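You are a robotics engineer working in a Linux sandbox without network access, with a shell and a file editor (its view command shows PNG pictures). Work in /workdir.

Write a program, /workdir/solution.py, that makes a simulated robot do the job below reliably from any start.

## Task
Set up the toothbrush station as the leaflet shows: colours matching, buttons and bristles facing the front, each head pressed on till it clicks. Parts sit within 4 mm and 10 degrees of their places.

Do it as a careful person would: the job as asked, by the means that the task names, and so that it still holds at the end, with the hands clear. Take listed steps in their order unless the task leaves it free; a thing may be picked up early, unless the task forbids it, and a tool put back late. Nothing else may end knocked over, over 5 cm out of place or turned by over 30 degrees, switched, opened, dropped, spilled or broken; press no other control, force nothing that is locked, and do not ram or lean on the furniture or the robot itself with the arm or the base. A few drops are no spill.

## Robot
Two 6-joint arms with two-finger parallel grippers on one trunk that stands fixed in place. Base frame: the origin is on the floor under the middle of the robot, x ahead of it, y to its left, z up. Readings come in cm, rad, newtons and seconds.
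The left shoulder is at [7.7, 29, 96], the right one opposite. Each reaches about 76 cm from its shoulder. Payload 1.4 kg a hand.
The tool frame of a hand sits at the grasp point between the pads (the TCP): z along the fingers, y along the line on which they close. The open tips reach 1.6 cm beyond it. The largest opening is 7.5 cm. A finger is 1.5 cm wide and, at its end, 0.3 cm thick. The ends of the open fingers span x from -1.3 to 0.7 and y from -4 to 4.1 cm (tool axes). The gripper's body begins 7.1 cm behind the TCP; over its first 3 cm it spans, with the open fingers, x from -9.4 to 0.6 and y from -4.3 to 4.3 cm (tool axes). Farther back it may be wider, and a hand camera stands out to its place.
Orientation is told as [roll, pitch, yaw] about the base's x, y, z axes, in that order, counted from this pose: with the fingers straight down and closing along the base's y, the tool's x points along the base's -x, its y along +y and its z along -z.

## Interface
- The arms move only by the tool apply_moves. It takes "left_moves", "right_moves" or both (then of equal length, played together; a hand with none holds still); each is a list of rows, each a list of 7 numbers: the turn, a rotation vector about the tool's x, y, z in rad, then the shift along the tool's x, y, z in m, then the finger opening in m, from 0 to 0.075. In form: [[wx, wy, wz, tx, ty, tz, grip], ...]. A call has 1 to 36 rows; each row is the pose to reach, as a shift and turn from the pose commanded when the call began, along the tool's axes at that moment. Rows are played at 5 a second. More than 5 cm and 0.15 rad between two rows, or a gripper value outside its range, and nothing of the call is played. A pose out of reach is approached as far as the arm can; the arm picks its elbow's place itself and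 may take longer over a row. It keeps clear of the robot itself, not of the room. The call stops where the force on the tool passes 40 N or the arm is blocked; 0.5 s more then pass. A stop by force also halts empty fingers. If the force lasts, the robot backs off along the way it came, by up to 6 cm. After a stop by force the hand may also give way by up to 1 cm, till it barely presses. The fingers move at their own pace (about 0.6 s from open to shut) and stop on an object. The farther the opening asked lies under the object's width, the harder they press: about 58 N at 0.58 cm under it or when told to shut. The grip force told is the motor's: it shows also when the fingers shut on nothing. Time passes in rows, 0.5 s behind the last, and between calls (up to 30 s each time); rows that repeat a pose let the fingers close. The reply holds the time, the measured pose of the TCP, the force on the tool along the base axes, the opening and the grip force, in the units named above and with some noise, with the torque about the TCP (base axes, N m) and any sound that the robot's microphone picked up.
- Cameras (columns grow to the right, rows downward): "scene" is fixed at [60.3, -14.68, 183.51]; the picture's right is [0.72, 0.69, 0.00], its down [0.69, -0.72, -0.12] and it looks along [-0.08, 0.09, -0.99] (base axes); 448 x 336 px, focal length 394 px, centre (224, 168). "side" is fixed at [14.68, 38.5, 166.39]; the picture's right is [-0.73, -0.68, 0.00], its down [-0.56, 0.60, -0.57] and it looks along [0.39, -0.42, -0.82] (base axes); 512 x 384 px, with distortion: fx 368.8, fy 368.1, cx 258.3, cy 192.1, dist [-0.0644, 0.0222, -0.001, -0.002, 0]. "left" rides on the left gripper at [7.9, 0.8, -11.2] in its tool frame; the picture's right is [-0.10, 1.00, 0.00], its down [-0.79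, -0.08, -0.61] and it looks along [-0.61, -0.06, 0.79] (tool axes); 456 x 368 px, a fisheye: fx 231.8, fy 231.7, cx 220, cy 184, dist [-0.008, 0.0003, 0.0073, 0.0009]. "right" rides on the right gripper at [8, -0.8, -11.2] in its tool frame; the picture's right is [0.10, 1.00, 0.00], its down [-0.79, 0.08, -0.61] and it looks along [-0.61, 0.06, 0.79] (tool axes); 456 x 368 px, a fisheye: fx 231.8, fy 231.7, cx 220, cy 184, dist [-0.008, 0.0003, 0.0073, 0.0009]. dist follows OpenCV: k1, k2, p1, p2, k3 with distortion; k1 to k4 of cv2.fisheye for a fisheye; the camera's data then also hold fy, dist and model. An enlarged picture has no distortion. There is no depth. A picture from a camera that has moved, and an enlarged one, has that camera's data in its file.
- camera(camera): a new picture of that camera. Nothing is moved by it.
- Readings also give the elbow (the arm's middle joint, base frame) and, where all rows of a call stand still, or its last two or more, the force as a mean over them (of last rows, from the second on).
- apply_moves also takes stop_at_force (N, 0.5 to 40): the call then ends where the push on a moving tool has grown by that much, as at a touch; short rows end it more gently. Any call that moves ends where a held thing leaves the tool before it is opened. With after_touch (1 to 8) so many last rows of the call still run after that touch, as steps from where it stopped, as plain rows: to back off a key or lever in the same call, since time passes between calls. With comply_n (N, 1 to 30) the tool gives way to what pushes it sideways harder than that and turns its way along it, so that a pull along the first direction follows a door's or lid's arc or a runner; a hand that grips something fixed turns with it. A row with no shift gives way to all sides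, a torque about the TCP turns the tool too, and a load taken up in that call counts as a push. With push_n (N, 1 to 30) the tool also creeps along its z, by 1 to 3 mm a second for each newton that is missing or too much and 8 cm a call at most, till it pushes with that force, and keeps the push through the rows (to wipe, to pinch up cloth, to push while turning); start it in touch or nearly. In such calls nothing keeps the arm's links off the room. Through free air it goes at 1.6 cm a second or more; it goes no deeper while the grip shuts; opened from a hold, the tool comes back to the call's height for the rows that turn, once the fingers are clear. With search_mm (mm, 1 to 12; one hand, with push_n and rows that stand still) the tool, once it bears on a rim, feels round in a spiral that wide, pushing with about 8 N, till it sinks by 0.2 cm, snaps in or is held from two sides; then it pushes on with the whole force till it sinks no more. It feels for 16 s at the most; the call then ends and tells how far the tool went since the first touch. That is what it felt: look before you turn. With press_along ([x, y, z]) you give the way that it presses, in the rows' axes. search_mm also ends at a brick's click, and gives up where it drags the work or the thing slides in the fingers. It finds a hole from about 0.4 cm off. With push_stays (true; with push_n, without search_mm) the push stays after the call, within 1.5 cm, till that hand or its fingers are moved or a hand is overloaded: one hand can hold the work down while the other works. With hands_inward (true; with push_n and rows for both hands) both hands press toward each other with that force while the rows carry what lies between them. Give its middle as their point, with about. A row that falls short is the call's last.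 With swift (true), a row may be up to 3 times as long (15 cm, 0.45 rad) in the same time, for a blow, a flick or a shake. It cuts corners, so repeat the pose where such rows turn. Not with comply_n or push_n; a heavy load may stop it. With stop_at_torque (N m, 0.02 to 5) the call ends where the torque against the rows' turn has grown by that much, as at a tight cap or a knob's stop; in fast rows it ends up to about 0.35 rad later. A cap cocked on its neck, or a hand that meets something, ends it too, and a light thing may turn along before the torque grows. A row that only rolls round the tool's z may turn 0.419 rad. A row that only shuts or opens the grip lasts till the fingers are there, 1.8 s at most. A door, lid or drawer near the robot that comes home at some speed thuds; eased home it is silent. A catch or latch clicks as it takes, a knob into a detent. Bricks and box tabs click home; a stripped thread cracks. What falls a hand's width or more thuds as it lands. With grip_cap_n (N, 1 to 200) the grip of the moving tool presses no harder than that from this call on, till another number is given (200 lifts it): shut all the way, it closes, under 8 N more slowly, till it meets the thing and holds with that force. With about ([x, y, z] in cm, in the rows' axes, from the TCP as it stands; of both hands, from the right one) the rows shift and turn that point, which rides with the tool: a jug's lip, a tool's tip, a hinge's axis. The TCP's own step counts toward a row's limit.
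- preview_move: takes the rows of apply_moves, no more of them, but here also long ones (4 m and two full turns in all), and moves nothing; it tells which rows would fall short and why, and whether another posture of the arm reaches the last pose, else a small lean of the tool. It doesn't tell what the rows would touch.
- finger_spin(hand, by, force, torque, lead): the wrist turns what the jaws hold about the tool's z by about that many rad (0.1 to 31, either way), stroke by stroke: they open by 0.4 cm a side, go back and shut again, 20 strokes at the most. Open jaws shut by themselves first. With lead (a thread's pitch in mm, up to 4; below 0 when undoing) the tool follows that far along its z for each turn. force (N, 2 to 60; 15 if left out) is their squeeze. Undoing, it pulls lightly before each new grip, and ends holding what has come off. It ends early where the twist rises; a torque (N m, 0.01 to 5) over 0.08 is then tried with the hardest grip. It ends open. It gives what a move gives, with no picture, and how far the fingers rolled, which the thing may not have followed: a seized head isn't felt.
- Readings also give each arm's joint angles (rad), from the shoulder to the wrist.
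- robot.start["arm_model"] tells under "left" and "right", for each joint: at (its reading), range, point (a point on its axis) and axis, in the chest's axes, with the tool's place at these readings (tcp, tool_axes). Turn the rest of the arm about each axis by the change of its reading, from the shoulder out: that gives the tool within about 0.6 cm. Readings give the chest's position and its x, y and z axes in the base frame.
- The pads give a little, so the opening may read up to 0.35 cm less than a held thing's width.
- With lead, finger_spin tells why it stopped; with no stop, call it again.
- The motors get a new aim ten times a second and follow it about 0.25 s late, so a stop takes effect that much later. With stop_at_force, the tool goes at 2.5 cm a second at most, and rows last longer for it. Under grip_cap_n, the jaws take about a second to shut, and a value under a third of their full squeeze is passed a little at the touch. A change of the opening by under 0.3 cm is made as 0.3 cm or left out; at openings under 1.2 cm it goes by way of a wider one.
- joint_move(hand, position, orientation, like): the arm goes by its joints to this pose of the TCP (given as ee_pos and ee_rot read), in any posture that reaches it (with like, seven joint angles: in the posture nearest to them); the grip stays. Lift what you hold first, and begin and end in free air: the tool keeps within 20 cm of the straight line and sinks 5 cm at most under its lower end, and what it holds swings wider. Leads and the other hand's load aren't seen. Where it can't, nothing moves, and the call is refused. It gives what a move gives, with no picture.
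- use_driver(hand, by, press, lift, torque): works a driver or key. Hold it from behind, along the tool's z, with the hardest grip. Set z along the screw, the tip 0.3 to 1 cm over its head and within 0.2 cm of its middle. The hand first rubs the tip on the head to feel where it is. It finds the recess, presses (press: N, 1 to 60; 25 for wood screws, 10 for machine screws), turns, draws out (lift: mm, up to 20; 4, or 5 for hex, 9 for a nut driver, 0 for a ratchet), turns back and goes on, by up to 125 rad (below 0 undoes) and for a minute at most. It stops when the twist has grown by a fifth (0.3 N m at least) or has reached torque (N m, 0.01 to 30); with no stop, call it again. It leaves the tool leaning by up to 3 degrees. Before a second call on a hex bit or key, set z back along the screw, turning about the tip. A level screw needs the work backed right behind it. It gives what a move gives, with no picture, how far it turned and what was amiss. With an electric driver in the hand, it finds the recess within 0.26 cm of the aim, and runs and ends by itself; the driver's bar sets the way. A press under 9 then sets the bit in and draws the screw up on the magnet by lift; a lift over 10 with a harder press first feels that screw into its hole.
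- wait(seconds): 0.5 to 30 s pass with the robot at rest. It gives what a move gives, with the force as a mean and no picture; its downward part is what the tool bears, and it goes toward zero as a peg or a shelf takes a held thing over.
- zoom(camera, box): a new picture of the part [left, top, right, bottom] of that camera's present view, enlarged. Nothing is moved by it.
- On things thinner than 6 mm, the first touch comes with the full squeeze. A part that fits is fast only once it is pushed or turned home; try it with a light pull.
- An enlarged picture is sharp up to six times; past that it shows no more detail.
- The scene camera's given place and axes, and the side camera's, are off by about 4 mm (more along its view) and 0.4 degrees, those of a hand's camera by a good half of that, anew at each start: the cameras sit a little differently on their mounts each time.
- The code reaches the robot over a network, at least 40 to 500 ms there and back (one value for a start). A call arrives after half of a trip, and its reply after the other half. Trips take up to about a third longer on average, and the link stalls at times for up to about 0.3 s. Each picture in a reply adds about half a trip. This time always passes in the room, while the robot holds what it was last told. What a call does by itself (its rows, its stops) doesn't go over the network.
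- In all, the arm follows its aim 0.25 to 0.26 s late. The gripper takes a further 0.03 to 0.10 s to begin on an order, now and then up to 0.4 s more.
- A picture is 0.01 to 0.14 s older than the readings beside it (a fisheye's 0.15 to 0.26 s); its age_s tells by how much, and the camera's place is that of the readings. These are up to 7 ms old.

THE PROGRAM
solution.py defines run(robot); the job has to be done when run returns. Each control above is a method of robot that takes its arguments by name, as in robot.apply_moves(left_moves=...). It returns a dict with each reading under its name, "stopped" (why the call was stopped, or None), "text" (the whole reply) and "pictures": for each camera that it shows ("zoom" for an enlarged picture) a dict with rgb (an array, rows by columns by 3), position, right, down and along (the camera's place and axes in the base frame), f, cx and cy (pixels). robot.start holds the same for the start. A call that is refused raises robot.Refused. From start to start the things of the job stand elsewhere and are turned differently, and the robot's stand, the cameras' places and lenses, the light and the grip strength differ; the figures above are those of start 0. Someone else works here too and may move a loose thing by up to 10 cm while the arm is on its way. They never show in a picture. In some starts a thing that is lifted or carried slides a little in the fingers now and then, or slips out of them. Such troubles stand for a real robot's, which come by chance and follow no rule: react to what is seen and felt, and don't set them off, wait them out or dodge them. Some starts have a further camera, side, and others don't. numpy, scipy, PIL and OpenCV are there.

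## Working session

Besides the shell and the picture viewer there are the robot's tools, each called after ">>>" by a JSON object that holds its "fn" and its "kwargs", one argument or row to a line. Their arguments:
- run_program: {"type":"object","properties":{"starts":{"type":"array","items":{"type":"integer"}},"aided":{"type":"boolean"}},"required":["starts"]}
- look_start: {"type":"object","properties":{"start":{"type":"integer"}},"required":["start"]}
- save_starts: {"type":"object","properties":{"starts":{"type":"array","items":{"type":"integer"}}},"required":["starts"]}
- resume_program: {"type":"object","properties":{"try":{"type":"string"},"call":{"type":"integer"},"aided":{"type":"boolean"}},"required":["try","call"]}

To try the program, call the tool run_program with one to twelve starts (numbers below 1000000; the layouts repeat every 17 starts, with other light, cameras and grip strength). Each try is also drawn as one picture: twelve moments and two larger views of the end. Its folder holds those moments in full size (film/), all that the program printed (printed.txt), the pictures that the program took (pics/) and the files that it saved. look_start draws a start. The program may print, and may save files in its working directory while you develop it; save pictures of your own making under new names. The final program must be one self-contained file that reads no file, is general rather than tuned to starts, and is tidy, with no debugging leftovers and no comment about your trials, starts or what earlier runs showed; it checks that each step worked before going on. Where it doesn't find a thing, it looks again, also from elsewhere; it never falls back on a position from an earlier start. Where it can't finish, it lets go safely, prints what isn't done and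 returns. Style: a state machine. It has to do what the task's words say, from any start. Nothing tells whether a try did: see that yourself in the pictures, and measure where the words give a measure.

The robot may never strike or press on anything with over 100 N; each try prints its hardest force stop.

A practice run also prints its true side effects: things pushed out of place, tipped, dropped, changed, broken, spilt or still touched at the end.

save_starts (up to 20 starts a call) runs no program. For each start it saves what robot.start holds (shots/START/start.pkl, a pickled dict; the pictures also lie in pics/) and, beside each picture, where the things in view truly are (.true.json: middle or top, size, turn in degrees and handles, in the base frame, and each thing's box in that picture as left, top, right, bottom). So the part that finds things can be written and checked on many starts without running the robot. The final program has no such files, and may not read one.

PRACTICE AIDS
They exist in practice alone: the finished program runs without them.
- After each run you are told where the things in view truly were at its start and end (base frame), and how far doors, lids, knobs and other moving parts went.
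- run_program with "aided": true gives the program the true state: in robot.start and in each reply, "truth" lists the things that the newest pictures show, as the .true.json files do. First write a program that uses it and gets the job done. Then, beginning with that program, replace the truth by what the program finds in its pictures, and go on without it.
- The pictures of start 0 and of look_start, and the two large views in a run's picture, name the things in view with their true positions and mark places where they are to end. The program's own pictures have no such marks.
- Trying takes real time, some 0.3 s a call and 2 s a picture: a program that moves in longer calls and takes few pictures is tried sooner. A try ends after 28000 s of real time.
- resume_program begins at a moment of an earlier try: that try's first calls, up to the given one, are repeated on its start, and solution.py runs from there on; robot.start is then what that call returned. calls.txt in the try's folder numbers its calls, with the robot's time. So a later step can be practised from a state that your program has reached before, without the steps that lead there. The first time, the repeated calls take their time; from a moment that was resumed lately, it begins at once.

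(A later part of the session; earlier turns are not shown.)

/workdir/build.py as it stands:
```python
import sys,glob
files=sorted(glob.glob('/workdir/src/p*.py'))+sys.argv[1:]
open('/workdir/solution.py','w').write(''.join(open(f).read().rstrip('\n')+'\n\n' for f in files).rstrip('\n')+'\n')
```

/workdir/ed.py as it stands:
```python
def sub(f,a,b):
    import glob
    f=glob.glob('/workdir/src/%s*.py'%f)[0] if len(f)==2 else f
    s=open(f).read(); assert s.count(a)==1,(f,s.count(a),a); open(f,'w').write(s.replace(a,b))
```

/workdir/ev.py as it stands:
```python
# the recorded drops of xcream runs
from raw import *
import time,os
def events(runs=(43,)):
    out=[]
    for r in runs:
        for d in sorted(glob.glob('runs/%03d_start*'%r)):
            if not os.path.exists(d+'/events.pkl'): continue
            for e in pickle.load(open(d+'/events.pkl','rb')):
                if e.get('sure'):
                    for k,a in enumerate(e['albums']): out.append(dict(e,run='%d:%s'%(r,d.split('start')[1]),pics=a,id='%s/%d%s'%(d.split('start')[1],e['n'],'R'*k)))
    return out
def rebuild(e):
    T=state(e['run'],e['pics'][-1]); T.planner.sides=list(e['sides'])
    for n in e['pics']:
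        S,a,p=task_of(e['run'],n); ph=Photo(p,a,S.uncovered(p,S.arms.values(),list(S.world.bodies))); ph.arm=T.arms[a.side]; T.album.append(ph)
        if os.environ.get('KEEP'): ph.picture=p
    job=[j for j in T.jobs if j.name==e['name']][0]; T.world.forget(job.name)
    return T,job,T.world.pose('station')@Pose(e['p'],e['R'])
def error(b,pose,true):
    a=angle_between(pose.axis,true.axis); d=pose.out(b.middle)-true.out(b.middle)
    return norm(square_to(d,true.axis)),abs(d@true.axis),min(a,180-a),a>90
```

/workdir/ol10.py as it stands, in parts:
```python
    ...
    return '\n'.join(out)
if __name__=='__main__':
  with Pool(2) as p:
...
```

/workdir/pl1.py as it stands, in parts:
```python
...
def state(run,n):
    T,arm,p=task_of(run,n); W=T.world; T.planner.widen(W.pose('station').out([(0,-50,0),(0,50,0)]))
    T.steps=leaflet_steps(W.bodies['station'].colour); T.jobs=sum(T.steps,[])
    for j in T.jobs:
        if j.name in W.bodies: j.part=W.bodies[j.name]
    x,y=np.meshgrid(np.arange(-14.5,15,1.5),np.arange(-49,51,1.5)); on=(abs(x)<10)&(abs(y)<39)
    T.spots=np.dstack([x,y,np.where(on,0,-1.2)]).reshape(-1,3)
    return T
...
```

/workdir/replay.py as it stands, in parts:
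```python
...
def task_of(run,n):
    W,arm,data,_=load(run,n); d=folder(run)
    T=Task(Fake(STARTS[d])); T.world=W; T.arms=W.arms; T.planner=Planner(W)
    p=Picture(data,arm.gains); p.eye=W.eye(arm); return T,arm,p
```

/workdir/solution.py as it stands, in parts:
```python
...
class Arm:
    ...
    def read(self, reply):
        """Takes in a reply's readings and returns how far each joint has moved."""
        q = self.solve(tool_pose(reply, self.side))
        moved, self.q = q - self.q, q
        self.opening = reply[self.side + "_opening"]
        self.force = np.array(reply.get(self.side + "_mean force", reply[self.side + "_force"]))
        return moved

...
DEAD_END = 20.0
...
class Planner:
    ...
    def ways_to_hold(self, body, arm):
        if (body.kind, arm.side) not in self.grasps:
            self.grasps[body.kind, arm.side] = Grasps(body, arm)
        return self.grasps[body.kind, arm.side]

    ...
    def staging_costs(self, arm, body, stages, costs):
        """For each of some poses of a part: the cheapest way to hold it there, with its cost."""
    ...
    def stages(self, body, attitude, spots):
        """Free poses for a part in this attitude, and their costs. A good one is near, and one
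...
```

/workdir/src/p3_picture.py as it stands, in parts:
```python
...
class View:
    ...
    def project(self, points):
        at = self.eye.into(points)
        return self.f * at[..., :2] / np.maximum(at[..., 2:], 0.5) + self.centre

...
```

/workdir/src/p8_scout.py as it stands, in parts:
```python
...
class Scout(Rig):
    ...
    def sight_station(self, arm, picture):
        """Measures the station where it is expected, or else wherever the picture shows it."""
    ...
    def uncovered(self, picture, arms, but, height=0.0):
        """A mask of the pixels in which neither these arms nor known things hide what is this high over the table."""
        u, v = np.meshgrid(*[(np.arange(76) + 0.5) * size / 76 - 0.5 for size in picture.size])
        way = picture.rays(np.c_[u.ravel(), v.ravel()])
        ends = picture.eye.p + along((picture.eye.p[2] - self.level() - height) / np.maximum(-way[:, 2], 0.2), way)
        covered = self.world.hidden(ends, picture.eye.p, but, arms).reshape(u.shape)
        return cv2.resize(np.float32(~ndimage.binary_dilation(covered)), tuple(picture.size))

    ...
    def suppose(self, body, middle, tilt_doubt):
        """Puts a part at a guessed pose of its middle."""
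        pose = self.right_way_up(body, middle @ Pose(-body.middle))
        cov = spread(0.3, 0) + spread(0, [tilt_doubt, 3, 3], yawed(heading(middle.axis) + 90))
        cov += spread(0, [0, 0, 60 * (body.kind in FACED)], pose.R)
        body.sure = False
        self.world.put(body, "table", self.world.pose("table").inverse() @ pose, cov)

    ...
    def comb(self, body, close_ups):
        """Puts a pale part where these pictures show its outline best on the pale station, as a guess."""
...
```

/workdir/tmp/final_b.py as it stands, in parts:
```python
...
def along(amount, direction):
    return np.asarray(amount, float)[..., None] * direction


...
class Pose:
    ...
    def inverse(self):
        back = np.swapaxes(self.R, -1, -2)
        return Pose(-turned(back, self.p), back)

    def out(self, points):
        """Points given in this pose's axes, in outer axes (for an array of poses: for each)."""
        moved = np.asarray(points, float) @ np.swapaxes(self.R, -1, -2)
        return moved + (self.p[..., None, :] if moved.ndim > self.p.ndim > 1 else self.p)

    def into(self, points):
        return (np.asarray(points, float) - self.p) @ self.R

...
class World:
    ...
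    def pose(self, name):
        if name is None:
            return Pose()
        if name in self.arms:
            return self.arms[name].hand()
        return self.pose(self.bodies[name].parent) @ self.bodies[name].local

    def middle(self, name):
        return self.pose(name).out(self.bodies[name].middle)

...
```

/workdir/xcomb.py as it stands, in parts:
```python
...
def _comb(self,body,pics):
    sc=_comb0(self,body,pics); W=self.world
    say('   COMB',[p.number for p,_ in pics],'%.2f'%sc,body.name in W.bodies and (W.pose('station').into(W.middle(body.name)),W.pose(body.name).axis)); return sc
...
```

```bash
cd /workdir && cat src/p8_scout.py
```

```text
# ------------------------------------------------------------------ scouting

# Views that take in the table: the point looked at (from the station, y toward the arm's own
# side) and the way the camera looks.
ROUND = [((0, 8), (0.6, -0.3, -0.7)), ((0, 24), (0.3, 0.1, -0.9)), ((0, 16), (0.4, -0.7, -0.6)),
         ((-12, 22), (0.2, -0.3, -0.9)), ((6, 24), (0.8, 0.2, -0.6))]
OUTSKIRTS = [((10, 6), (0.3, -0.6, -0.8)), ((-12, 46), (0.1, 0.5, -0.9)), ((10, 46), (0.5, 0.4, -0.8))]
CLOSE_WAYS = [(0.25, 0, -1), (0.4, 0.55, -0.8), (0.4, -0.55, -0.8)]
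HEADROOM = 12.0
VOXEL = 0.6


class Scout(Rig):
    """Finds the station, the board, the leaflet and the parts."""

    def __init__(self, robot):
        super().__init__(robot)
        self.album, self.spots, self.mirages = [], None, {}
        self.rng = np.random.default_rng(0)
        lowest = min(arm.hand().p[2] for arm in self.arms.values())
        self.world.put(Body("table", "table", []), None, Pose((lowest - 15) * EZ), spread(0, 0))

    def field(self, arm):
        """Points that span the useful part of a hand camera's view."""
        return self.world.eye(arm).out(np.transpose(combinations((-16, 16), (-15, 3), (15,))))

    def sight_fingers(self, arm):
        """Learns how a camera sits on its hand from where it shows the fingers."""
        fingers = Body("fingers", "fingers", fingers_shape(arm.opening))
        picture = self.look(arm, arm.hand().out(np.transpose(combinations((-3, 1), (-5, 5), (-1, 2.5)))))
        self.world.put(fingers, arm.side, Pose(), spread(0.03, 0.1))
        match = self.world.measure(picture, arm, "fingers")
        self.world.forget("fingers")
        return match.clear

    # ---- the station

    def station_guesses(self, picture):
        """Poses and socket colours of the station: wherever three coloured rims lie in a row."""
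        blobs = [[cv2.minAreaRect(outline)[:2] + (colour,) for outline in cv2.findContours(
            np.uint8(picture.match(colour) > 0.5), cv2.RETR_EXTERNAL, cv2.CHAIN_APPROX_NONE)[0]
            if len(outline) >= 20] for colour in COLOURS]
        eye = picture.eye.p
        for triple in itertools.product(*blobs):
            pixels, sizes, colours = zip(*triple)
            at = picture.on_level(pixels, eye[2] - 1)
            order = np.argsort(-at[:, 1])
            at = eye + (at[order] - eye) * norm(SOCKETS[0] - SOCKETS[2]) / max(norm(at[order[0]] - at[order[2]]), 1e-6)
            widths = np.max(sizes, 1)[order] * picture.eye.into(at)[:, 2] / picture.f
            if norm(at[1] - at.mean(0)) < 0.5 and (abs(widths - 3.8) < 1.3).all():
                R = yawed(heading(at[0] - at[2]) - 90)
                yield Pose(at.mean(0) - R @ SOCKETS[1], R), [colours[k] for k in order]

    def sight_station(self, arm, picture):
        """Measures the station where it is expected, or else wherever the picture shows it."""
        world = self.world
        known = "station" in world.bodies
        if known and world.doubt("station", arm.side, world.middle("station")) < 0.8:
            if self.measure(arm, picture, ["station"])[0].ok:
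                return True
        guesses = [(Body("station", "station", station_shape(colours), colours), pose)
                   for pose, colours in self.station_guesses(picture)][:6]
        former = world.bodies.pop("station") if known and not world.parts() else None
        matches = [world.match(picture, body, pose, spread(0.6, 4)) for body, pose in guesses]
        if former:
            world.bodies["station"] = former
        good = [k for k, match in enumerate(matches) if match.clear]
        if not good:
            return False
        best = max(good, key=lambda k: matches[k].merit)
        if not known:
            self.set_up(*guesses[best])
        elif norm(matches[best].middle.p - world.middle("station")) > 1 + 4 * world.doubt(
                "station", arm.side, world.middle("station")):
            world.loosen("station", spread([8, 8, 0], [0, 0, 20]))
        world.absorb(picture, arm, "station", matches[best])
        self.measure(arm, picture, ["board"])
        return True

    def set_up(self, station, pose):
        """Begins the world with the station, and the board and the table under it."""
        world, rise = self.world, (STATION_HEIGHT + BOARD_HEIGHT) * EZ
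        world.put(world.bodies["table"], None, Pose(pose.p * EZ - rise), spread([0, 0, 4], 0.03))
        world.put(station, "table", Pose(square_to(pose.p, EZ) + rise, pose.R),
                  spread([5, 5, 0.02], [0.05, 0.05, 8]))
        world.put(Body("board", "board", board_shape()), "station", Pose(-STATION_HEIGHT * EZ),
                  spread([1.5, 1.5, 0.01], [0.02, 0.02, 3]))
        world.hand_over("board", "table")
        station.sure = world.bodies["board"].sure = True
        self.planner.widen(pose.out([(0, side * (BOARD_HALF[1] + 4), 0) for side in (-1, 1)]))

    def find_station(self):
        """Has each arm look over the table, from one high place after another, till it sees the station."""
        for arm in self.arms.values():
            self.park(self.planner.other(arm))
            for pitch, yaw, y in ((25, -10, 14), (40, -25, 22), (45, 0, 10), (30, 20, 16)):
                self.travel(arm, arm.solve(Pose([36, arm.sign * y, 104], aim(pitch, arm.sign * yaw))))
                if self.sight_fingers(arm) & self.sight_station(arm, self.look(arm, self.field(arm))):
                    break
        return "station" in self.world.bodies

    # ---- pictures of the table

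    def photograph(self, arm, target, way, distance=32):
        """Adds a wide and a narrow picture of a place, taken looking this way, to the album."""
        other, way = self.planner.other(arm), unit(way)
        self.park(other)
        if self.view(arm, star(target, 1), distance, lambda ways: 3 * norm(ways - way), list(self.world.bodies),
                     self.level() + HEADROOM):
            for points in (self.field(arm), star(target, 15)):
                picture = self.look(arm, points)
                self.sight_station(arm, picture)
                uncovered = self.uncovered(picture, self.arms.values(), list(self.world.bodies))
                self.album.append(Photo(picture, arm, uncovered))

    def go_round(self, views, jitter=0.0):
        """Fills the album with these views of the table, on either side."""
        self.album = []
        for arm in reversed(self.arms.values()):
            for (x, y), way in views:
                target = self.world.pose("station").out([x, arm.sign * y, -STATION_HEIGHT])
                self.photograph(arm, target + self.rng.normal(size=3) * (25, 25, 0) * jitter,
                                np.multiply(way, (1, arm.sign, 1)) + self.rng.normal(size=3) * jitter)

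    def go_about(self, place, jitter):
        """Fills the album with views of one place."""
        self.album = []
        place = np.r_[place[:2], self.level()]
        for arm in reversed(self.arms_by(place)):
            for way in ((0.3, -0.6, -0.8), (0.6, 0.3, -0.8)):
                self.photograph(arm, place, np.multiply(way, (1, arm.sign, 1)) + self.rng.normal(size=3) * jitter)

    def uncovered(self, picture, arms, but, height=0.0):
        """A mask of the pixels in which neither these arms nor known things hide what is this high over the table."""
        u, v = np.meshgrid(*[(np.arange(76) + 0.5) * size / 76 - 0.5 for size in picture.size])
        way = picture.rays(np.c_[u.ravel(), v.ravel()])
        ends = picture.eye.p + along((picture.eye.p[2] - self.level() - height) / np.maximum(-way[:, 2], 0.2), way)
        covered = self.world.hidden(ends, picture.eye.p, but, arms).reshape(u.shape)
        return cv2.resize(np.float32(~ndimage.binary_dilation(covered)), tuple(picture.size))

    def likeness(self, colour, wary=False):
        """A function that tells how well points have this colour wherever the album shows them, or else
        that they lack it. A wary one ignores the pale fixtures, and takes nothing unseen to lack it."""
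        layers = []
        for photo in self.album:
            photo.eye = photo.arm.frames(photo.q)[0] @ photo.arm.eye_in_hand()
            shown = photo.uncovered * self.uncovered(photo, [], ["board"] + ["station", "leaflet"] * (not wary))
            if wary:
                shown *= self.uncovered(photo, [], [], BOARD_HEIGHT + 0.1)
            shown[[0, -1]] = shown[:, [0, -1]] = 0
            weight = shown * np.float32(np.sqrt(photo.f / 300))
            layers.append((photo, np.dstack([weight * photo.maps[colour] / 255, weight])))

        def judge(points, lack=False):
            flat = points.reshape(-1, 3)
            rows = np.float32(np.pad(flat, ((0, -len(flat) % 500), (0, 0)))).reshape(-1, 500, 3)
            total = sum(photo.sample(layer, photo.quick_pixels(rows)) for photo, layer in layers)
            share = (total[..., 0] + 0.5 * (wary and lack)) / (total[..., 1] + 0.5)
            return (1 - share if lack else share).ravel()[:len(flat)].reshape(points.shape[:-1])
        return judge

    # ---- the room

    def map_table(self):
        """Finds the leaflet, the spots where a part can be put down, and how wide the table is."""
        world, wood, board = self.world, self.likeness("wood"), self.world.pose("board")
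        x, y, yaw = combinations(np.arange(11, 36, 0.7), np.arange(-35, 36, 1.0), np.arange(-30, 31, 2.0))
        tried = board @ Pose(np.c_[x, y, 0 * x - BOARD_HEIGHT], yawed(yaw))
        before = [(-0.8, y, 0) for y in range(-20, 21, 8)] + [(1.5, y, 0) for y in (-22.5, 22.5)]
        behind = [(0.8, y, 0) for y in range(-20, 21, 8)] + [(1.5, y, 0) for y in (-20, 20)]
        score = wood(tried.out(before)).mean(1) - wood(tried.out(behind)).mean(1)
        if score.max() > 0.4:
            pose = world.pose("table").inverse() @ tried[score.argmax()] @ Pose(R=LEAFLET_LEAN)
            world.put(Body("leaflet", "leaflet", leaflet_shape()), "table", pose, spread(0, 0))
        x, y = np.meshgrid(np.arange(-40, 15, 1.5), np.arange(-60, 61, 1.5))
        on_board = (abs(x) < BOARD_HALF[0]) & (abs(y) < BOARD_HALF[1])
        by_board = (abs(x) < BOARD_HALF[0] + 2) & (abs(y) < BOARD_HALF[1] + 2)
        points = board.out(np.dstack([x, y, np.where(on_board, 0, -BOARD_HEIGHT)]))
        firm = ndimage.binary_fill_holes(by_board | (wood(points) > 0.3))
        self.spots = board.into(points[ndimage.binary_erosion(firm, np.ones((11, 11))) | on_board])
        self.planner.widen(points[ndimage.binary_erosion(firm, np.ones((7, 5))) | on_board])

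    def free_spots(self):
        return self.world.pose("board").out(self.spots)

    # ---- parts

    def spot(self, body, on_fixtures=False):
        """Puts a part where the album shows it best, as a guess, if it shows it at all. A pale part
        is not sought on the pale fixtures unless that is asked for."""
        world = self.world
        judge = self.likeness("cream", not on_fixtures) if body.colour == "pale" else self.likeness(body.colour)
        right, left = self.planner.sides
        grid = np.stack(np.meshgrid(np.arange(17, 85, VOXEL), np.arange(right - RIM, left + RIM, VOXEL),
                                    self.level() + np.arange(0.5, 8, 0.9), indexing="ij"), -1)
        filled, span = judge(grid), int((WIDTH[body.kind] + 4) / VOXEL)
        lumps = np.maximum(filled - ndimage.uniform_filter(filled, (span, span, 1)) - 0.15, 0).ravel() ** 3
        if lumps.sum() == 0:
            return
        seeds = grid.reshape(-1, 3)[self.rng.choice(len(lumps), 5000, p=lumps / lumps.sum())]
        fits = [self.fit_lump(body, judge, seeds, tilt) for tilt in (0, 90, None)]
        rarity = {"ring": (0, 0.22, 0.22), "handle": (0, 0, 0.1)}.get(body.kind, (0, 0, 0.04))
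        best = int(np.argmax(np.subtract([score for score, _ in fits], rarity)))
        score, pose = fits[best]
        if score >= 0.18:
            self.suppose(body, pose, (3, 3, 8)[best])

    def suppose(self, body, middle, tilt_doubt):
        """Puts a part at a guessed pose of its middle."""
        pose = self.right_way_up(body, middle @ Pose(-body.middle))
        cov = spread(0.3, 0) + spread(0, [tilt_doubt, 3, 3], yawed(heading(middle.axis) + 90))
        cov += spread(0, [0, 0, 60 * (body.kind in FACED)], pose.R)
        body.sure = False
        self.world.put(body, "table", self.world.pose("table").inverse() @ pose, cov)

    @staticmethod
    def probes(body):
        """Points within a part where it has its colour, and points just outside it, from its middle."""
        inner, outer = (np.vstack(points) for points in
                        zip(*[part.probes(body.colour) for part in body.shape if isinstance(part, Lathe)]))
        return inner - body.middle, outer[shape_distance(body, outer) > 0.5] - body.middle

    def fit_lump(self, body, likeness, seeds, tilt):
        """The pose of a part's middle, near one of the seeds and at this tilt (None: at any), in
        which its colour best fills it and ends with it. Returns the score and that pose."""
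        def judge(poses):
            inside = poses.out(inner)
            return (likeness(inside).mean(1) + 0.8 * (likeness(poses.out(outer), lack=True).mean(1) - 1)
                    - 0.2 * ramp(inside[..., 2].min(1) - self.level(), 5.5, 7))
        inner, outer = self.probes(body)
        angles = self.rng.uniform(0, (360, 180, 360), seeds.shape)
        angles[:, 1] = angles[:, 1] if tilt is None else tilt
        offsets = turned(self.attitude(angles), inner[self.rng.integers(len(inner), size=len(seeds))])
        return self.best_pose(body, judge, np.c_[seeds - offsets, angles], tilt is None)

    def best_pose(self, body, judge, state, leaning):
        """Improves guesses (place of the middle, angles of attitude) by a judge's score, less what speaks
        against them. The tilt changes only if the part is leaning. Returns the best score and its pose."""
        inner, outer = self.probes(body)
        for count, shift in ((150, 0.6), (80, 0.4), (40, 0.25), (20, 0.15), (1, 0)):
            poses = Pose(state[:, :3], self.attitude(state[:, 3:]))
            score = judge(poses) - self.on_liner(poses.p)
            score -= (self.planner.room_gaps(poses.out(inner[::3]), 0, ["board"]) < -0.3).mean(1)
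            if leaning:
                upper = outer[::2, 2] * poses.axis[:, 2:] > 0
                support = np.where(upper, self.planner.room_gaps(poses.out(outer[::2]), 0), FAR).min(1)
                score -= 0.15 * ramp(support, 0.5, 2)
            for mirage in self.mirages.get(body.name, ()):
                score -= (norm(poses.p - mirage.p) < 2) * np.where(abs(poses.axis @ mirage.axis) > 0.93, 0.3, 0.06)
            best = np.argsort(-score)[:count]
            state = np.repeat(state[best], 12, 0)
            steps = self.rng.normal(size=state.shape) * shift * (1, 1, 1, 12, 12 * leaning, 40)
            steps[::12] = 0
            state += steps
        return score.max(), poses[best[0]]

    def close_ups(self, jitter):
        """Close pictures of the station's top, each with a mask of the pixels that nothing covers."""
        for y, way in itertools.product((-7, 7), CLOSE_WAYS):
            target, way = self.world.pose("station").out([0, y, 0]), unit(way + self.rng.normal(size=3) * jitter)
            arm = self.arms_by(target + 30 * square_to(-way, EZ))[0]
            self.park(self.planner.other(arm))
            if self.view(arm, star(target, 3), 22, lambda ways: 3 * norm(ways - way), list(self.world.bodies),
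                         self.level() + HEADROOM):
                picture = self.look(arm, star(target, 9))
                self.sight_station(arm, picture)
                yield picture, self.uncovered(picture, self.arms.values(), ["station", "board"],
                                              target[2] + 0.7 - self.level())

    def comb(self, body, close_ups):
        """Puts a pale part where these pictures show its outline best on the pale station, as a guess."""
        def judge(poses):
            fit, shown = np.sum([picture.flank_fit(body, poses, mask) for picture, mask in close_ups], 0)
            return fit / (shown + 0.5)
        radius, fits = WIDTH[body.kind] / 2, []
        for heights, tilts in (((radius, radius), (90, 96)), ((-0.5, 1), (60, 125)), ((1.7, 3.7), (0, 0))):
            state = self.rng.uniform(*np.transpose([(-5, 5), (-15, 15), heights, (0, 360), tilts, (0, 360)]), (30000, 6))
            state[:, :3] = self.world.pose("station").out(state[:, :3])
            fits.append(self.best_pose(body, judge, state, tilts[0] > 0))
        score, pose = max(fits, key=lambda fit: fit[0])
        if score > 0.35:
            self.suppose(body, pose, 5)
        return score

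    def on_liner(self, points):
        """Which points lie on a socket's liner, which has the colour of a handle and a ring."""
        apart = self.world.pose("station").into(points)[..., None, :] - np.array(SOCKETS)
        return ((norm(apart[..., :2]) < 2.2) & (apart[..., 2] < 1.2)).any(-1)

    @staticmethod
    def attitude(angles):
        """Rotations from (bearing, tilt, spin about the own axis), in degrees."""
        return yawed(angles[:, 0]) @ turn(along(np.radians(angles[:, 1]), EY)) @ yawed(angles[:, 2])

    def right_way_up(self, body, pose):
        """Of a part with two like ends, the top is the upper one; or, if it lies, the one away from the board."""
        away = np.sign(self.world.pose("board").into(pose.out(body.middle))[0]) * self.world.pose("board").R[:, 0]
        alike = body.kind in ("ring", "timer")
        return pose @ body.flip() if alike and pose.axis @ (EZ + 0.5 * away) < 0 else pose

    def examine(self, name, views=3):
        """Looks at a part closely, from several sides if need be. It is sure once it was seen
        clearly, and is known well enough to be taken or judged. Returns whether it was there."""
        world, body = self.world, self.world.bodies[name]
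        arms = self.arms_by(world.middle(name))
        ways, seen, missed, body.lead = [], 0, 0, 0.0
        for arm in [arms[0]] + ([arms[0], arms[1]] * views)[:views - 1]:
            pose = world.pose(name)
            face = pose.R[:, 0] if body.kind in FACED else unit(EX - EZ)

            def cost_of_way(way):
                return (5 * (way[:, 2] + 0.95 - 0.25 * abs(pose.axis[2])) ** 2 - 0.5 * way @ face
                        + (way @ pose.axis) ** 2 + sum(3 * ramp(angle_between(way, old), 60, 0) for old in ways))
            self.park(self.planner.other(arm))
            if not self.view(arm, pose.out(body.skin[::7]), 22, cost_of_way, [name, body.parent, "station", "board"],
                             self.level() + HEADROOM):
                continue
            ways.append(world.middle(name) - world.eye(arm).p)
            match, = self.see(arm, [name], 2.5)
            seen, missed = seen + (match.clear if body.loose else match.ok), missed + match.absent
            body.sure = seen > missed
            if self.known(body) if body.sure else missed > seen + (not body.loose):
                break
        body.sure = seen > missed and self.plausible(body)
        return body.sure

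    def plausible(self, body):
        """A part lies neither below its seat, nor on a liner, nor within another thing."""
        if not body.loose:
            return self.world.carried(body.name) or body.local.p[2] > SEAT_HEIGHT.get(body.kind, -WELL_DEPTH) - 0.35
        middle = self.world.middle(body.name)[None]
        return not (self.on_liner(middle) | (self.planner.room_gaps(middle, 0, [body.name]) < -0.2))[0]

    def known(self, body):
        doubts = self.world.turn_doubt(body.name)
        return (self.world.doubt(body.name, "station", self.world.middle(body.name)) < 0.25
                and doubts[:2].max() < 3 and (body.kind not in FACED or doubts[2] < 3) and not self.world.vague(body))
```

```bash
cd /workdir && grep -h 'COMB\|LIES' runs/044_start*/log.txt | cut -c1-170 | head -100
```

```text
   LIES 1 ring-t [  0.7 -10.6  -1.6] tilt 0
   LIES 2 ring-y [  2.1 -11.4  -0.9] tilt 90
   LIES 3 ring-p [ -0.7 -10.3  -1.1] tilt 31
   LIES 1 ring-t [  0.6 -11.3  -1.6] tilt 0
   LIES 2 ring-y [ 0.  -8.8 -1.6] tilt 0
   LIES 3 ring-p [-2.9  6.3  0.4] tilt 0
   LIES 1 head-t [-8.4  8.  -2.6] tilt 95
   LIES 2 head-t [-0.5 -8.8 -0.1] tilt 67
   COMB [117, 118, 119, 120, 121, 122] 0.69 (array([-0.26, -8.84, -0.12]), array([-0.56,  0.75,  0.36]))
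   LIES 3 head-t [-4.1 -9.2  0.4] tilt 95
   COMB [152, 153, 154, 155, 156, 157] 0.71 (array([-4.2 , -9.32,  0.6 ]), array([-0.65,  0.76, -0.1 ]))
   LIES 4 head-t [-7.6  9.3 -1.5] tilt 123
   LIES 5 head-t [-0.3 -9.3 -0.2] tilt 70
   COMB [212, 213, 214, 215, 216, 217] 0.64 (array([-0.65, -9.4 ,  0.02]), array([-0.78,  0.54,  0.31]))
   LIES 1 head-t [ 7.5 -6.9 -2.3] tilt 91
   LIES 2 head-t [ 1.4 -6.5  0.8] tilt 93
   COMB [127, 128, 129, 130, 131, 132] 0.55 (array([ 1.36, -6.57,  0.62]), array([-0.67, -0.74, -0.06]))
   COMB [155, 156, 157, 158, 159, 160] 0.62 (array([ 2.97, -7.97,  0.69]), array([-0.85, -0.53,  0.01]))
   LIES 3 head-t [-1.1 -9.7 -0.1] tilt 67
   COMB [189, 190, 191, 192, 193, 194] 0.64 (array([-1.08, -9.77,  0.15]), array([-0.88,  0.2 ,  0.44]))
   LIES 4 head-t [  1.1 -10.4   1.7] tilt 0
   COMB [224, 225, 226, 227, 228, 229] 0.65 (array([  1.3 , -10.47,   1.77]), array([-0., -0.,  1.]))
   LIES 5 head-t [11.3 14.6 -2.6] tilt 106
   LIES 1 head-y [ 3.  -5.6  0.7] tilt 83
   COMB [72, 73, 74, 75, 76, 77] 0.63 (array([ 2.92, -5.74,  1.05]), array([-0.97, -0.16,  0.17]))
   LIES 2 head-y [ 1.5 -9.9 -0.1] tilt 115
   COMB [98, 99, 100, 101, 102, 103] 0.68 (array([  1.54, -10.19,  -0.03]), array([-0.88, -0.04, -0.48]))
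   LIES 3 head-y [ 1.5 -5.2  0.7] tilt 91
   COMB [121, 122, 123, 124, 125, 126] 0.69 (array([ 1.38, -5.53,  0.77]), array([-1.  , -0.08, -0.01]))
   LIES 4 head-y [-10.4  -8.6  -3.5] tilt 91
   LIES 5 head-p [ -3.  -12.6   3.7] tilt 0
   LIES 1 ring-t [  1.2 -11.3  -1.6] tilt 0
   LIES 2 ring-y [ 1.6 -9.2 -1.6] tilt 0
   LIES 3 ring-p [-2.7 -8.5  0.4] tilt 3
   LIES 1 ring-t [ 0.1 -9.6 -1.6] tilt 0
   LIES 2 ring-y [ -0.7 -11.4  -0.9] tilt 90
   LIES 3 ring-p [  2.1 -10.8  -1.6] tilt 0
   LIES 1 head-t [-11.  -10.9  -3.1] tilt 100
   LIES 2 head-t [-6.  -4.7 -2.3] tilt 91
   LIES 3 head-t [ 0.  -8.6 -0.1] tilt 70
   COMB [127, 128, 129, 130, 131, 132] 0.60 (array([ 0.22, -8.88, -0.18]), array([-0.8 ,  0.5 ,  0.32]))
   LIES 4 head-t [-1.  -7.3  0.7] tilt 86
   COMB [160, 161, 162, 163, 164, 165] 0.66 (array([-0.85, -7.15,  0.94]), array([-0.9 , -0.44,  0.03]))
   LIES 5 head-t [-2.2 -7.8  0.6] tilt 83
   COMB [193, 194, 195, 196, 197, 198] 0.65 (array([-2.19, -7.95,  0.76]), array([-0.77,  0.63,  0.08]))
```

```bash
cd /workdir && cat > ol11.py <<'E'
from ev import *
from multiprocessing import Pool
def one(x):
    run,ns,line=x; T=state(run,ns[-1]); W=T.world; S0=W.pose('station')
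    v=[float(t) for t in re.findall(r'-?\d+\.?\d*',line.split('array(')[1])][:3]; ax=[float(t) for t in re.findall(r'-?\d+\.?\d*',line.split('array(')[2])][:3]
    job=[j for j in T.jobs if j.kind=='head' and j.name not in W.bodies][0]; pics=[]
    for n in ns:
        S,a,q=task_of(run,n); S.sight_station(a,q); m=S.uncovered(q,S.arms.values(),['station','board'],4.9)
        q.eye=S0@S.world.pose('station').inverse()@q.eye
        ends=q.project(S0.out(np.array(v)+along([-4.5,4.5],np.array(ax)))); cv2.line(m,tuple(np.int32(ends[0]).tolist()),tuple(np.int32(ends[1]).tolist()),0,int(2.2*q.f/22))
        pics.append((q,m))
    sc=T.comb(job.part,pics)
    return '%s %s %.2f %s'%(run,v,sc,job.name in W.bodies and (np.round(S0.into(W.middle(job.name)),1),np.round(W.pose(job.name).axis,1)))
if __name__=='__main__':
    xs=[]
    for d in sorted(glob.glob('runs/044_start*')):
        if os.path.isdir(d):
            for l in open(d+'/log.txt'):
                if 'COMB' in l: xs.append(('44:'+d.split('start')[1],eval(l[l.index('['):l.index(']')+1]),l))
    with Pool(2) as p:
        for s in p.imap(one,xs): print(s,flush=True)
E
timeout 570 python3 ol11.py
```

```text
44:10 [-0.26, -8.84, -0.12] 0.44 (array([ 3.5, -8.5,  0.3]), array([ 0.2, -1. , -0. ]))
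44:10 [-4.2, -9.32, 0.6] 0.49 (array([ 3.2, -8.4,  0.7]), array([ 0.2, -1. , -0.2]))
44:10 [-0.65, -9.4, 0.02] 0.41 (array([  1.2, -14.3,  -1.1]), array([-1. ,  0.1,  0.3]))
44:11 [1.36, -6.57, 0.62] 0.46 (array([ 2.6, -7.8,  0.3]), array([ 0.1,  1. , -0. ]))
44:11 [2.97, -7.97, 0.69] 0.41 (array([ 4.1, -9. , -0.3]), array([-0.2, -0.9,  0.4]))
44:11 [-1.08, -9.77, 0.15] 0.44 (array([ 3.4, -9.3,  0.4]), array([0.1, 1. , 0. ]))
44:11 [1.3, -10.47, 1.77] 0.47 (array([  3.6, -11.4,   0.3]), array([ 0.1,  1. , -0. ]))
44:3 [2.92, -5.74, 1.05] 0.54 (array([-4.6,  4.2, -0.7]), array([-0. ,  1. ,  0.2]))
44:3 [1.54, -10.19, -0.03] 0.36 (array([  2.1, -10.8,   1.3]), array([0.9, 0.2, 0.2]))
44:3 [1.38, -5.53, 0.77] 0.51 (array([ 2. , -6.7,  0.6]), array([ 1. ,  0.2, -0.2]))
44:8 [0.22, -8.88, -0.18] 0.43 (array([ 3.4, -8.5,  0.4]), array([ 0.3, -0.9, -0.2]))
44:8 [-0.85, -7.15, 0.94] 0.53 (array([ 3.6, -8.4,  0.2]), array([ 0.3, -0.9, -0.2]))
44:8 [-2.19, -7.95, 0.76] 0.46 (array([-4.9, -3.9,  0.4]), array([ 0.1,  1. , -0.3]))
```

```bash
cd /workdir && python3 - <<'E'
from ed import sub
sub('p8','''            state = self.rng.uniform(*np.transpose([(-5, 5), (-15, 15), heights, (0, 360), tilts, (0, 360)]), (30000, 6))
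''','''            low, high = np.transpose([(-5, 5), (-15, 15), heights, (0, 360), tilts, (0, 360)])
            state = self.rng.uniform(low, high, (30000, 6))
''')
sub('p8','''        if score > 0.35:
            self.suppose(body, pose, 5)
        return score
''','''        if score > 0.45:
            self.suppose(body, pose, 5)
''')
sub('p6','''            onward = [DEAD_END / 2 + self.staging_costs(arm, body, stages[live], self.ways_to_hold(body, arm).upright)[0]
                      for arm in arms]
''','''            onward = [self.staging_costs(arm, body, stages[live], self.ways_to_hold(body, arm).upright)[0]
                      + DEAD_END / 2 for arm in arms]
''')
E
sed -i "s/sc=_comb0(self,body,pics); W=self.world/_comb0(self,body,pics); W=self.world; sc=0/" xcomb.py
awk 'length>120{print FILENAME": "FNR": "length}' src/*.py; python3 build.py && python3 tmp/unused.py; python3 -c "import ast;ast.parse(open('/workdir/solution.py').read())"; cat src/p9_skills.py src/p7_rig.py
```

```text
unused align
unused carry
unused fetch
unused finish
unused insert
unused plan
unused press
unused recover
unused release
unused review
unused survey
unused local spot world
[]

# ------------------------------------------------------------------ handling

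GRIP_FORCE = {"handle": 35, "ring": 12, "head": 200, "timer": 20, "beaker": 20}
PRESS_FORCE, PRESS_LEAD = 32, 8.5  # with a much longer lead the robot takes the arm for blocked
STEP = 0.2


class Worker(Scout):
    """Takes parts, fits them and lets them go."""

    def __init__(self, robot):
        super().__init__(robot)
        self.doubted = set()

    def take(self, arm, body, grasp):
        """Shuts the fingers on a part. grasp is the hand's pose in the part's axes."""
        def hand(back=0.0):
            return self.world.pose(body.name).spun_like(lying.R) @ grasp @ Pose(-back * EZ)
        lying = self.world.pose(body.name)
        planned = hand()
        opening = self.planner.opening(arm, body, planned)
        self.park(self.planner.other(arm))
        self.travel(arm, arm.joints_for(hand(BACK_OFF)), opening)
        self.confirm(arm, body)
        change = planned.to(hand())
        if norm(change[:3]) > 1.2 or norm(change[3:]) > 0.25:
            raise Setback("the %s has shifted" % body.name)
        self.glide(arm, hand(BACK_OFF - 1))
        self.glide(arm, hand(), stop_at_force=18)
        self.see(arm, [body.name], 1.5, seek=False)
        self.settle(arm, hand(), 0.08, 3)
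        self.set_grip(arm, 0.0, GRIP_FORCE[body.kind])
        if not self.grips(arm, body):
            body.sure = False
            self.set_grip(arm, opening)
            raise self.obstruction(arm, arm.q, "the fingers did not shut on the %s" % body.name)
        self.attach(arm, body)

    def confirm(self, arm, body):
        """Checks that a part is still there. If it did not show from here before and was there
        all the same, it need not show now."""
        match, = self.see(arm, [body.name], 1.5)
        if body.name in self.doubted:
            self.doubted.discard(body.name)
        elif not match.ok:
            body.sure = False
            self.doubted.add(body.name)
            raise Setback("the %s is not where it was" % body.name)

    @staticmethod
    def grips(arm, body):
        return -0.7 < arm.opening - WIDTH[body.kind] < 0.3

    def attach(self, arm, body):
        """The fingers have shut on a part: it rides with the hand, centred between them."""
        world = self.world
        world.hand_over(body.name, arm.side)
        body.sure = True
        world.loosen(body.name, spread([0.05, 0.3, 0.05], [2, 1.0, 2]) + spread(0, [0, 0, 3], body.local.R))
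        ends = np.array([-1, 1]) * max(body.middle[2], 1.5)

        def model():
            points = body.local.out(body.middle + along(ends, EZ))
            A = np.zeros((2, len(world.cov)))
            A[:, world.slots[body.name]] = [lever(points.mean(0), point)[1] for point in points]
            return points[:, 1], A
        world.update(model, np.eye(2) / 0.03 ** 2, np.zeros(2))
        body.gripped = body.local

    @staticmethod
    def holding(body, pose, height=0.0):
        """The hand's pose that has a held part this high above a pose."""
        return pose.shifted(height * EZ) @ body.local.inverse()

    def offset(self, body, pose):
        return self.world.pose(body.name).p - pose.p

    def watch(self, arm, point, names):
        """Has the other hand's camera look at a point across this hand's line of sight."""
        sight = unit(square_to(point - self.world.eye(arm).p, EZ))
        return self.view(self.planner.other(arm), star(point, 0.7), 17,
                         lambda way: 2 * (way @ sight) ** 2 + 4 * (way[:, 2] + 0.55) ** 2, names)

    def nudge(self, arm, hand, **how):
        self.play(arm, np.tile(arm.joints_for(hand), (2, 1)), **how)

    def aim_down(self, arm, body, seat, mouth):
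        """Brings a held part to just above the mouth over its seat. It comes from above each
        time, since the joints' friction is then the same and can be made up for."""
        for attempt in range(5):
            if attempt:
                self.nudge(arm, self.holding(body, seat, mouth + 5 * STEP), free=False)
            for height in mouth + STEP * np.arange(4, 0, -1):
                self.nudge(arm, self.holding(body, seat, height))
            if norm(self.offset(body, seat)[:2]) < 0.08 + 0.02 * attempt:
                break

    def lower(self, arm, body, seat, mouth, last):
        """Lowers a held part until it bears on something or is at the height last above its seat,
        and steers it till it is past the mouth. Returns the height that it has come to."""
        height = reached = self.offset(body, seat)[2]
        most = arm.force[2] + 12
        while height > last and reached - height < 0.4 and arm.force[2] < most:
            guided = reached < mouth - 0.3
            height = max(height - STEP * (1.5 if guided else 1), last)
            self.nudge(arm, self.holding(body, seat, height), free=False)
            reached = self.offset(body, seat)[2]
            if not guided and reached - height < STEP:
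                arm.bias += 0.4 * (arm.joints_for(self.holding(body, seat, reached)) - arm.q)
        return reached

    def push(self, arm, body, seat, force):
        """Bears straight down on a held part with this force, and keeps it over its seat."""
        there = self.holding(body, seat, self.offset(body, seat)[2])
        arm.bias += 0.5 * (arm.joints_for(there) - arm.q)
        arm.bear(body.local.p, force * EZ)
        self.nudge(arm, there, free=False)

    def push_home(self, arm, body, seat):
        """Pushes a held part down ever harder till it clicks, then eases off."""
        unloaded, force = arm.bias.copy(), 0.0
        for _ in range(24):
            if (self.clicked() or arm.force[2] > PRESS_FORCE or arm.lead() > PRESS_LEAD
                    or self.offset(body, seat)[2] < -1.5):
                break
            force = min(force + (4 if force < 20 else 2.5), arm.force[2] + 8)
            self.push(arm, body, seat, force)
        for left in (0.75, 0.5, 0.25, 0, 0):
            arm.bias = unloaded + min(2 * left + 0.5, 1) * (arm.bias - unloaded)
            self.push(arm, body, seat, left * force)

    def clicked(self):
        return "snap" in self.sounds or "click" in self.sounds

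    def let_go(self, arm, body, parent, pose, cov):
        """Opens the fingers, where the part will come to rest at this pose, and backs away."""
        self.nudge(arm, arm.hand(), free=False)
        self.set_grip(arm, WIDTH[body.kind] + SPARE)
        self.world.put(body, parent, self.world.pose(parent).inverse() @ pose, cov)
        self.glide(arm, arm.hand() @ Pose(-BACK_OFF * EZ))

    def put_down(self, arm, body, stage, grasp):
        """Puts a held part down at a free pose on the table or the board, chosen for this grasp."""
        hand = stage @ grasp
        self.park(self.planner.other(arm))
        self.travel(arm, arm.joints_for(self.holding(body, stage.spun_like(hand.R @ body.local.R), LIFT)))
        self.see(arm, [body.name], 4.0)
        stage = stage.spun_like(hand.R @ body.local.R)
        self.glide(arm, self.holding(body, stage, 0.9), 0.6, stop_at_force=15)
        self.lower(arm, body, stage, 0.0, -0.5)
        rest = stage.shifted(square_to(self.offset(body, stage), EZ))
        rolls = spread(0, [0, 0, 20 * (stage.axis[2] < 0.5)], stage.R)
        self.let_go(arm, body, "table", rest, spread([0.4, 0.4, 0.05], [1, 1, 3]) + rolls)
        body.sure = False

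# ----------------------------------------------------------------------- rig

# How far a thing may be from where it is thought to be: in the fingers, where it is only guessed,
# where it was seen to rest, and on its seat.
SLIP = spread([0.5, 0.03, 0.5], [2, 8, 2])
GUESS = spread(0.5, 7)
SLIDE = spread([0.5, 0.5, 0.05], [0.7, 0.7, 7])
RATTLE = spread([0.1, 0.1, 0.3], [0.5, 0.5, 8])


class Setback(Exception):
    """A step has not gone as planned."""


class Rig:
    """The robot's two arms and cameras, with the world as it is known."""

    def __init__(self, robot):
        self.robot = robot
        self.arms = {side: Arm(robot.start, side) for side in ("left", "right")}
        self.world = World(self.arms)
        self.planner = Planner(self.world)
        self.sounds, self.steady = "", True

    def level(self):
        return self.world.pose("table").p[2]

    def arms_by(self, place):
        """The arms, the one on a place's side first."""
        return sorted(self.arms.values(), key=lambda arm: -arm.sign * place[1])

    # ---- moving

    def send(self, arm, rows, **how):
        rows = np.c_[turn_of(rows.R), rows.p / 100, np.full(len(rows.p), arm.grip / 100)]
        try:
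            reply = self.robot.apply_moves(**{arm.side + "_moves": rows.round(6).tolist()}, **how)
        except self.robot.Refused as refusal:
            raise Setback("a move of the %s arm was refused: %s" % (arm.side, refusal)) from None
        self.note(reply)
        self.steady = False
        if reply["stopped"] or any("out of reach" in key for key in reply):
            for each in self.arms.values() if reply["stopped"] else [arm]:
                each.anchor()
            raise self.obstruction(arm, arm.q, reply["stopped"] or "a move was out of the %s arm's reach" % arm.side)

    def obstruction(self, arm, q, reason):
        """A setback at a posture, which is shunned from now on unless a held part may be to blame."""
        if not self.planner.load(arm):
            self.planner.obstructed[arm.side].append(q)
        return Setback(reason)

    def note(self, reply):
        for arm in self.arms.values():
            self.world.arm_moved(arm, arm.read(reply))
        self.sounds += str(reply.get("heard", ""))

    def play(self, arm, postures, free=True, **how):
        """Moves through joint postures, one a row, leading each joint by what friction and strain
        hold it back. What a free move falls short by is made up for in the next ones."""
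        aims, before = [], arm.q
        for step in np.diff(np.vstack([arm.q, postures]), axis=0):
            arm.trend = np.clip(arm.trend + step / STIR, -1, 1)
            aims.append(arm.trend * FRICTION_LAG - arm.strain * SERVO_GIVE + arm.bias)
        aims = postures + np.array(aims)
        aims[:, ELBOW] = np.maximum(aims[:, ELBOW], STRETCHED / 2)
        rows = arm.chain(arm.told)[0].inverse() @ arm.chain(aims)[0]
        self.send(arm, Pose.join([line(Pose(), rows[0], 2.8), rows[1:]]), **how)
        arm.told, short = aims[-1], postures[-1] - arm.q
        miss = arm.chain(arm.q)[0].to(arm.chain(postures[-1])[0])
        if free and (norm(miss[:3]) > 2.5 or norm(miss[3:]) > 0.09):
            if norm(arm.force) > 5:
                arm.bias = np.zeros(6)
                self.play(arm, np.tile(arm.q, (2, 1)), free=False)
            arm.anchor()
            raise self.obstruction(arm, arm.q, "the %s arm did not get where it was sent" % arm.side)
        if free:
            arm.bias = np.clip(arm.bias + short * (0.4 + 0.5 * ramp(norm(arm.q - before), 0.05, 0.5)), -0.1, 0.1)

    def stay(self, arm, rows=2, **how):
        self.send(arm, Pose(np.zeros((rows, 3))), **how)

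    def set_grip(self, arm, opening, force=200):
        arm.grip = opening
        self.stay(arm, grip_cap_n=force)

    def follow(self, arm, corners, pace=3.5, **how):
        """Goes by straight lines in joint space through postures, at up to pace cm a row."""
        path = between(np.vstack([arm.q, corners]), 0.02)
        tools = arm.chain(path)[0]
        steps = tools[:-1].to(tools[1:])
        size = np.maximum(norm(steps[:, :3]) / pace, norm(steps[:, 3:]) / min(0.11, 0.04 * pace))
        way = np.r_[0, np.cumsum(size + 1e-9)]
        count = int(way[-1]) + 2
        marks = np.r_[(np.arange(1, count) - 0.5) / (count - 1), 1, 1] * way[-1]
        postures = np.array([np.interp(marks, way, joint) for joint in path.T]).T
        for rows in np.array_split(postures, len(postures) // 32 + 1):
            self.play(arm, rows, **how)

    def glide(self, arm, hand, pace=1.0, **how):
        """Moves the hand on a straight line to a pose."""
        self.follow(arm, arm.joints_for(line(arm.hand(), hand, 1.0)), pace, **how)

    def settle(self, arm, hand, within, tries):
        """Closes the gap that friction leaves between the hand and a pose."""
        for _ in range(tries):
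            miss = arm.hand().to(hand)
            if norm(miss[:3]) < within and norm(miss[3:]) < within / 8:
                break
            self.play(arm, np.tile(arm.joints_for(hand), (2, 1)))

    def withdraw(self, arm):
        """Takes the hand out of a tight place: upward with a part, else rather backward."""
        hand, load = arm.hand(), self.planner.load(arm)
        ways = [EZ] if load else [-hand.axis, unit(EZ - hand.axis), EZ]
        paths = [arm.joints_for(line(hand, hand.shifted(BACK_OFF * way), 1.0)) for way in ways]
        paths = [path[np.minimum.accumulate(arm.leeway(path)) > 0] for path in paths]
        paths = [path for path in paths if len(path) > 1]
        rooms = [min(self.planner.room(arm, path, arm.opening, passing=True).min(), 0.3) + 0.02 * len(path)
                 for path in paths]
        if paths and hand.p[2] < self.level() + 26:
            self.follow(arm, paths[int(np.argmax(rooms))], 0.7)

    def travel(self, arm, q, grip=None):
        """Goes to a posture by a clear path, with the other arm out of the way if need be. A part
        that is about to touch something is lifted first."""
        if self.planner.load(arm) and self.planner.room(arm, arm.q[None], arm.opening, passing=True) < 0.2:
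            self.withdraw(arm)
        opening = max(arm.opening, grip or 0)
        route = self.planner.route(arm, q, opening)
        other = self.planner.other(arm)
        if route is None and not self.parked(other):
            way = self.planner.route(other, self.planner.parking(other), other.opening)
            if way is not None:
                self.drive(other, way)
                route = self.planner.route(arm, q, opening)
        if route is None:
            self.planner.obstructed[arm.side].append(q)
            raise Setback("there is no clear path for the %s arm" % arm.side)
        arm.grip = arm.grip if grip is None else grip
        self.drive(arm, route)

    def drive(self, arm, route):
        """Follows a route, gingerly if it may lead into the unknown. Where the empty hand meets
        something, it backs off."""
        load, path = self.planner.load(arm), between(np.vstack([arm.q, route]), 0.02)
        try:
            if arm.venture:
                self.follow(arm, route, 1.0, stop_at_force=18)
            else:
                self.follow(arm, route, 2.5 if load else 3.5)
        except Setback:
            if not load:
                self.follow(arm, path[max(norm(path - arm.q).argmin() - 8, 0)], 1.5)
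            raise
        if load:
            self.world.loosen(load.name, spread([0.06, 0.01, 0.06], [0.2, 0.8, 0.2]))

    def parked(self, arm):
        return norm(arm.q - self.planner.parking(arm)) < 0.1

    def park(self, arm):
        if not self.parked(arm):
            self.travel(arm, self.planner.parking(arm))

    # ---- looking

    def view(self, arm, points, distance, cost_of_way, but=(), lowest=0.0):
        """Brings a camera to where it sees these points. False if there is no such place."""
        for q in itertools.islice(self.planner.vantages(arm, points, distance, cost_of_way, but, lowest), 4):
            route = self.planner.route(arm, q, arm.opening)
            if route is not None:
                self.drive(arm, route)
                return True
        return False

    def look(self, arm, points):
        """An enlarged picture of these points from a hand's camera, once the arms have come to rest."""
        if not self.steady:
            self.note(self.robot.wait(seconds=0.7))
            self.steady = True
        data = self.robot.zoom(camera=arm.side, box=arm.window(points))["pictures"]["zoom"]
        picture = Picture(data, arm.gains)
        q = arm.solve(picture.eye @ arm.mount.inverse())
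        self.world.arm_moved(arm, q - arm.q)
        arm.q, picture.eye = q, self.world.eye(arm)
        return picture

    def see(self, arm, names, margin=1.0, points=None, seek=True):
        """Pictures some things, or these points of them, and measures them. Returns their matches."""
        world = self.world
        if points is None:
            points = np.vstack([world.pose(name).out(world.bodies[name].skin) for name in names])
        margin += min(2.5 * world.doubt(names[0], arm.side, points.mean(0)), 3)
        return self.measure(arm, self.look(arm, star(points[:, None], margin).reshape(-1, 3)), names, seek)

    def freedom(self, body):
        if not body.loose:
            return SLIP if body.parent in self.arms else RATTLE
        return SLIDE + spread(0, [0, 0, 7], body.local.R) if body.sure else GUESS

    def measure(self, arm, picture, names, seek=True):
        """Refines all that a picture shows, and may seek the named things farther off. A part
        that is missing from it is no longer sure."""
        world, matches = self.world, {}
        bodies = [world.bodies["station"], world.bodies["board"]]
        for body in bodies + sorted(world.parts(), key=lambda part: part.name not in names):
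            jump = self.freedom(body) if seek and body.name in names else None
            matches[body.name] = world.measure(picture, arm, body.name, jump)
            if matches[body.name].absent and body.kind in LENGTH and not world.carried(body.name):
                body.sure = False
        return [matches[name] for name in names]
```

```bash
cd /workdir && python3 - <<'E'
from ed import sub
sub('p8','''        is not sought on the pale fixtures unless that is asked for."""
        world = self.world
''','''        is not sought on the pale fixtures unless that is asked for."""
''')
E
python3 build.py && python3 tmp/unused.py | grep -v '^unused [a-z]*$'; python3 build.py dev.py xcomb.py
```

```text
[]
```

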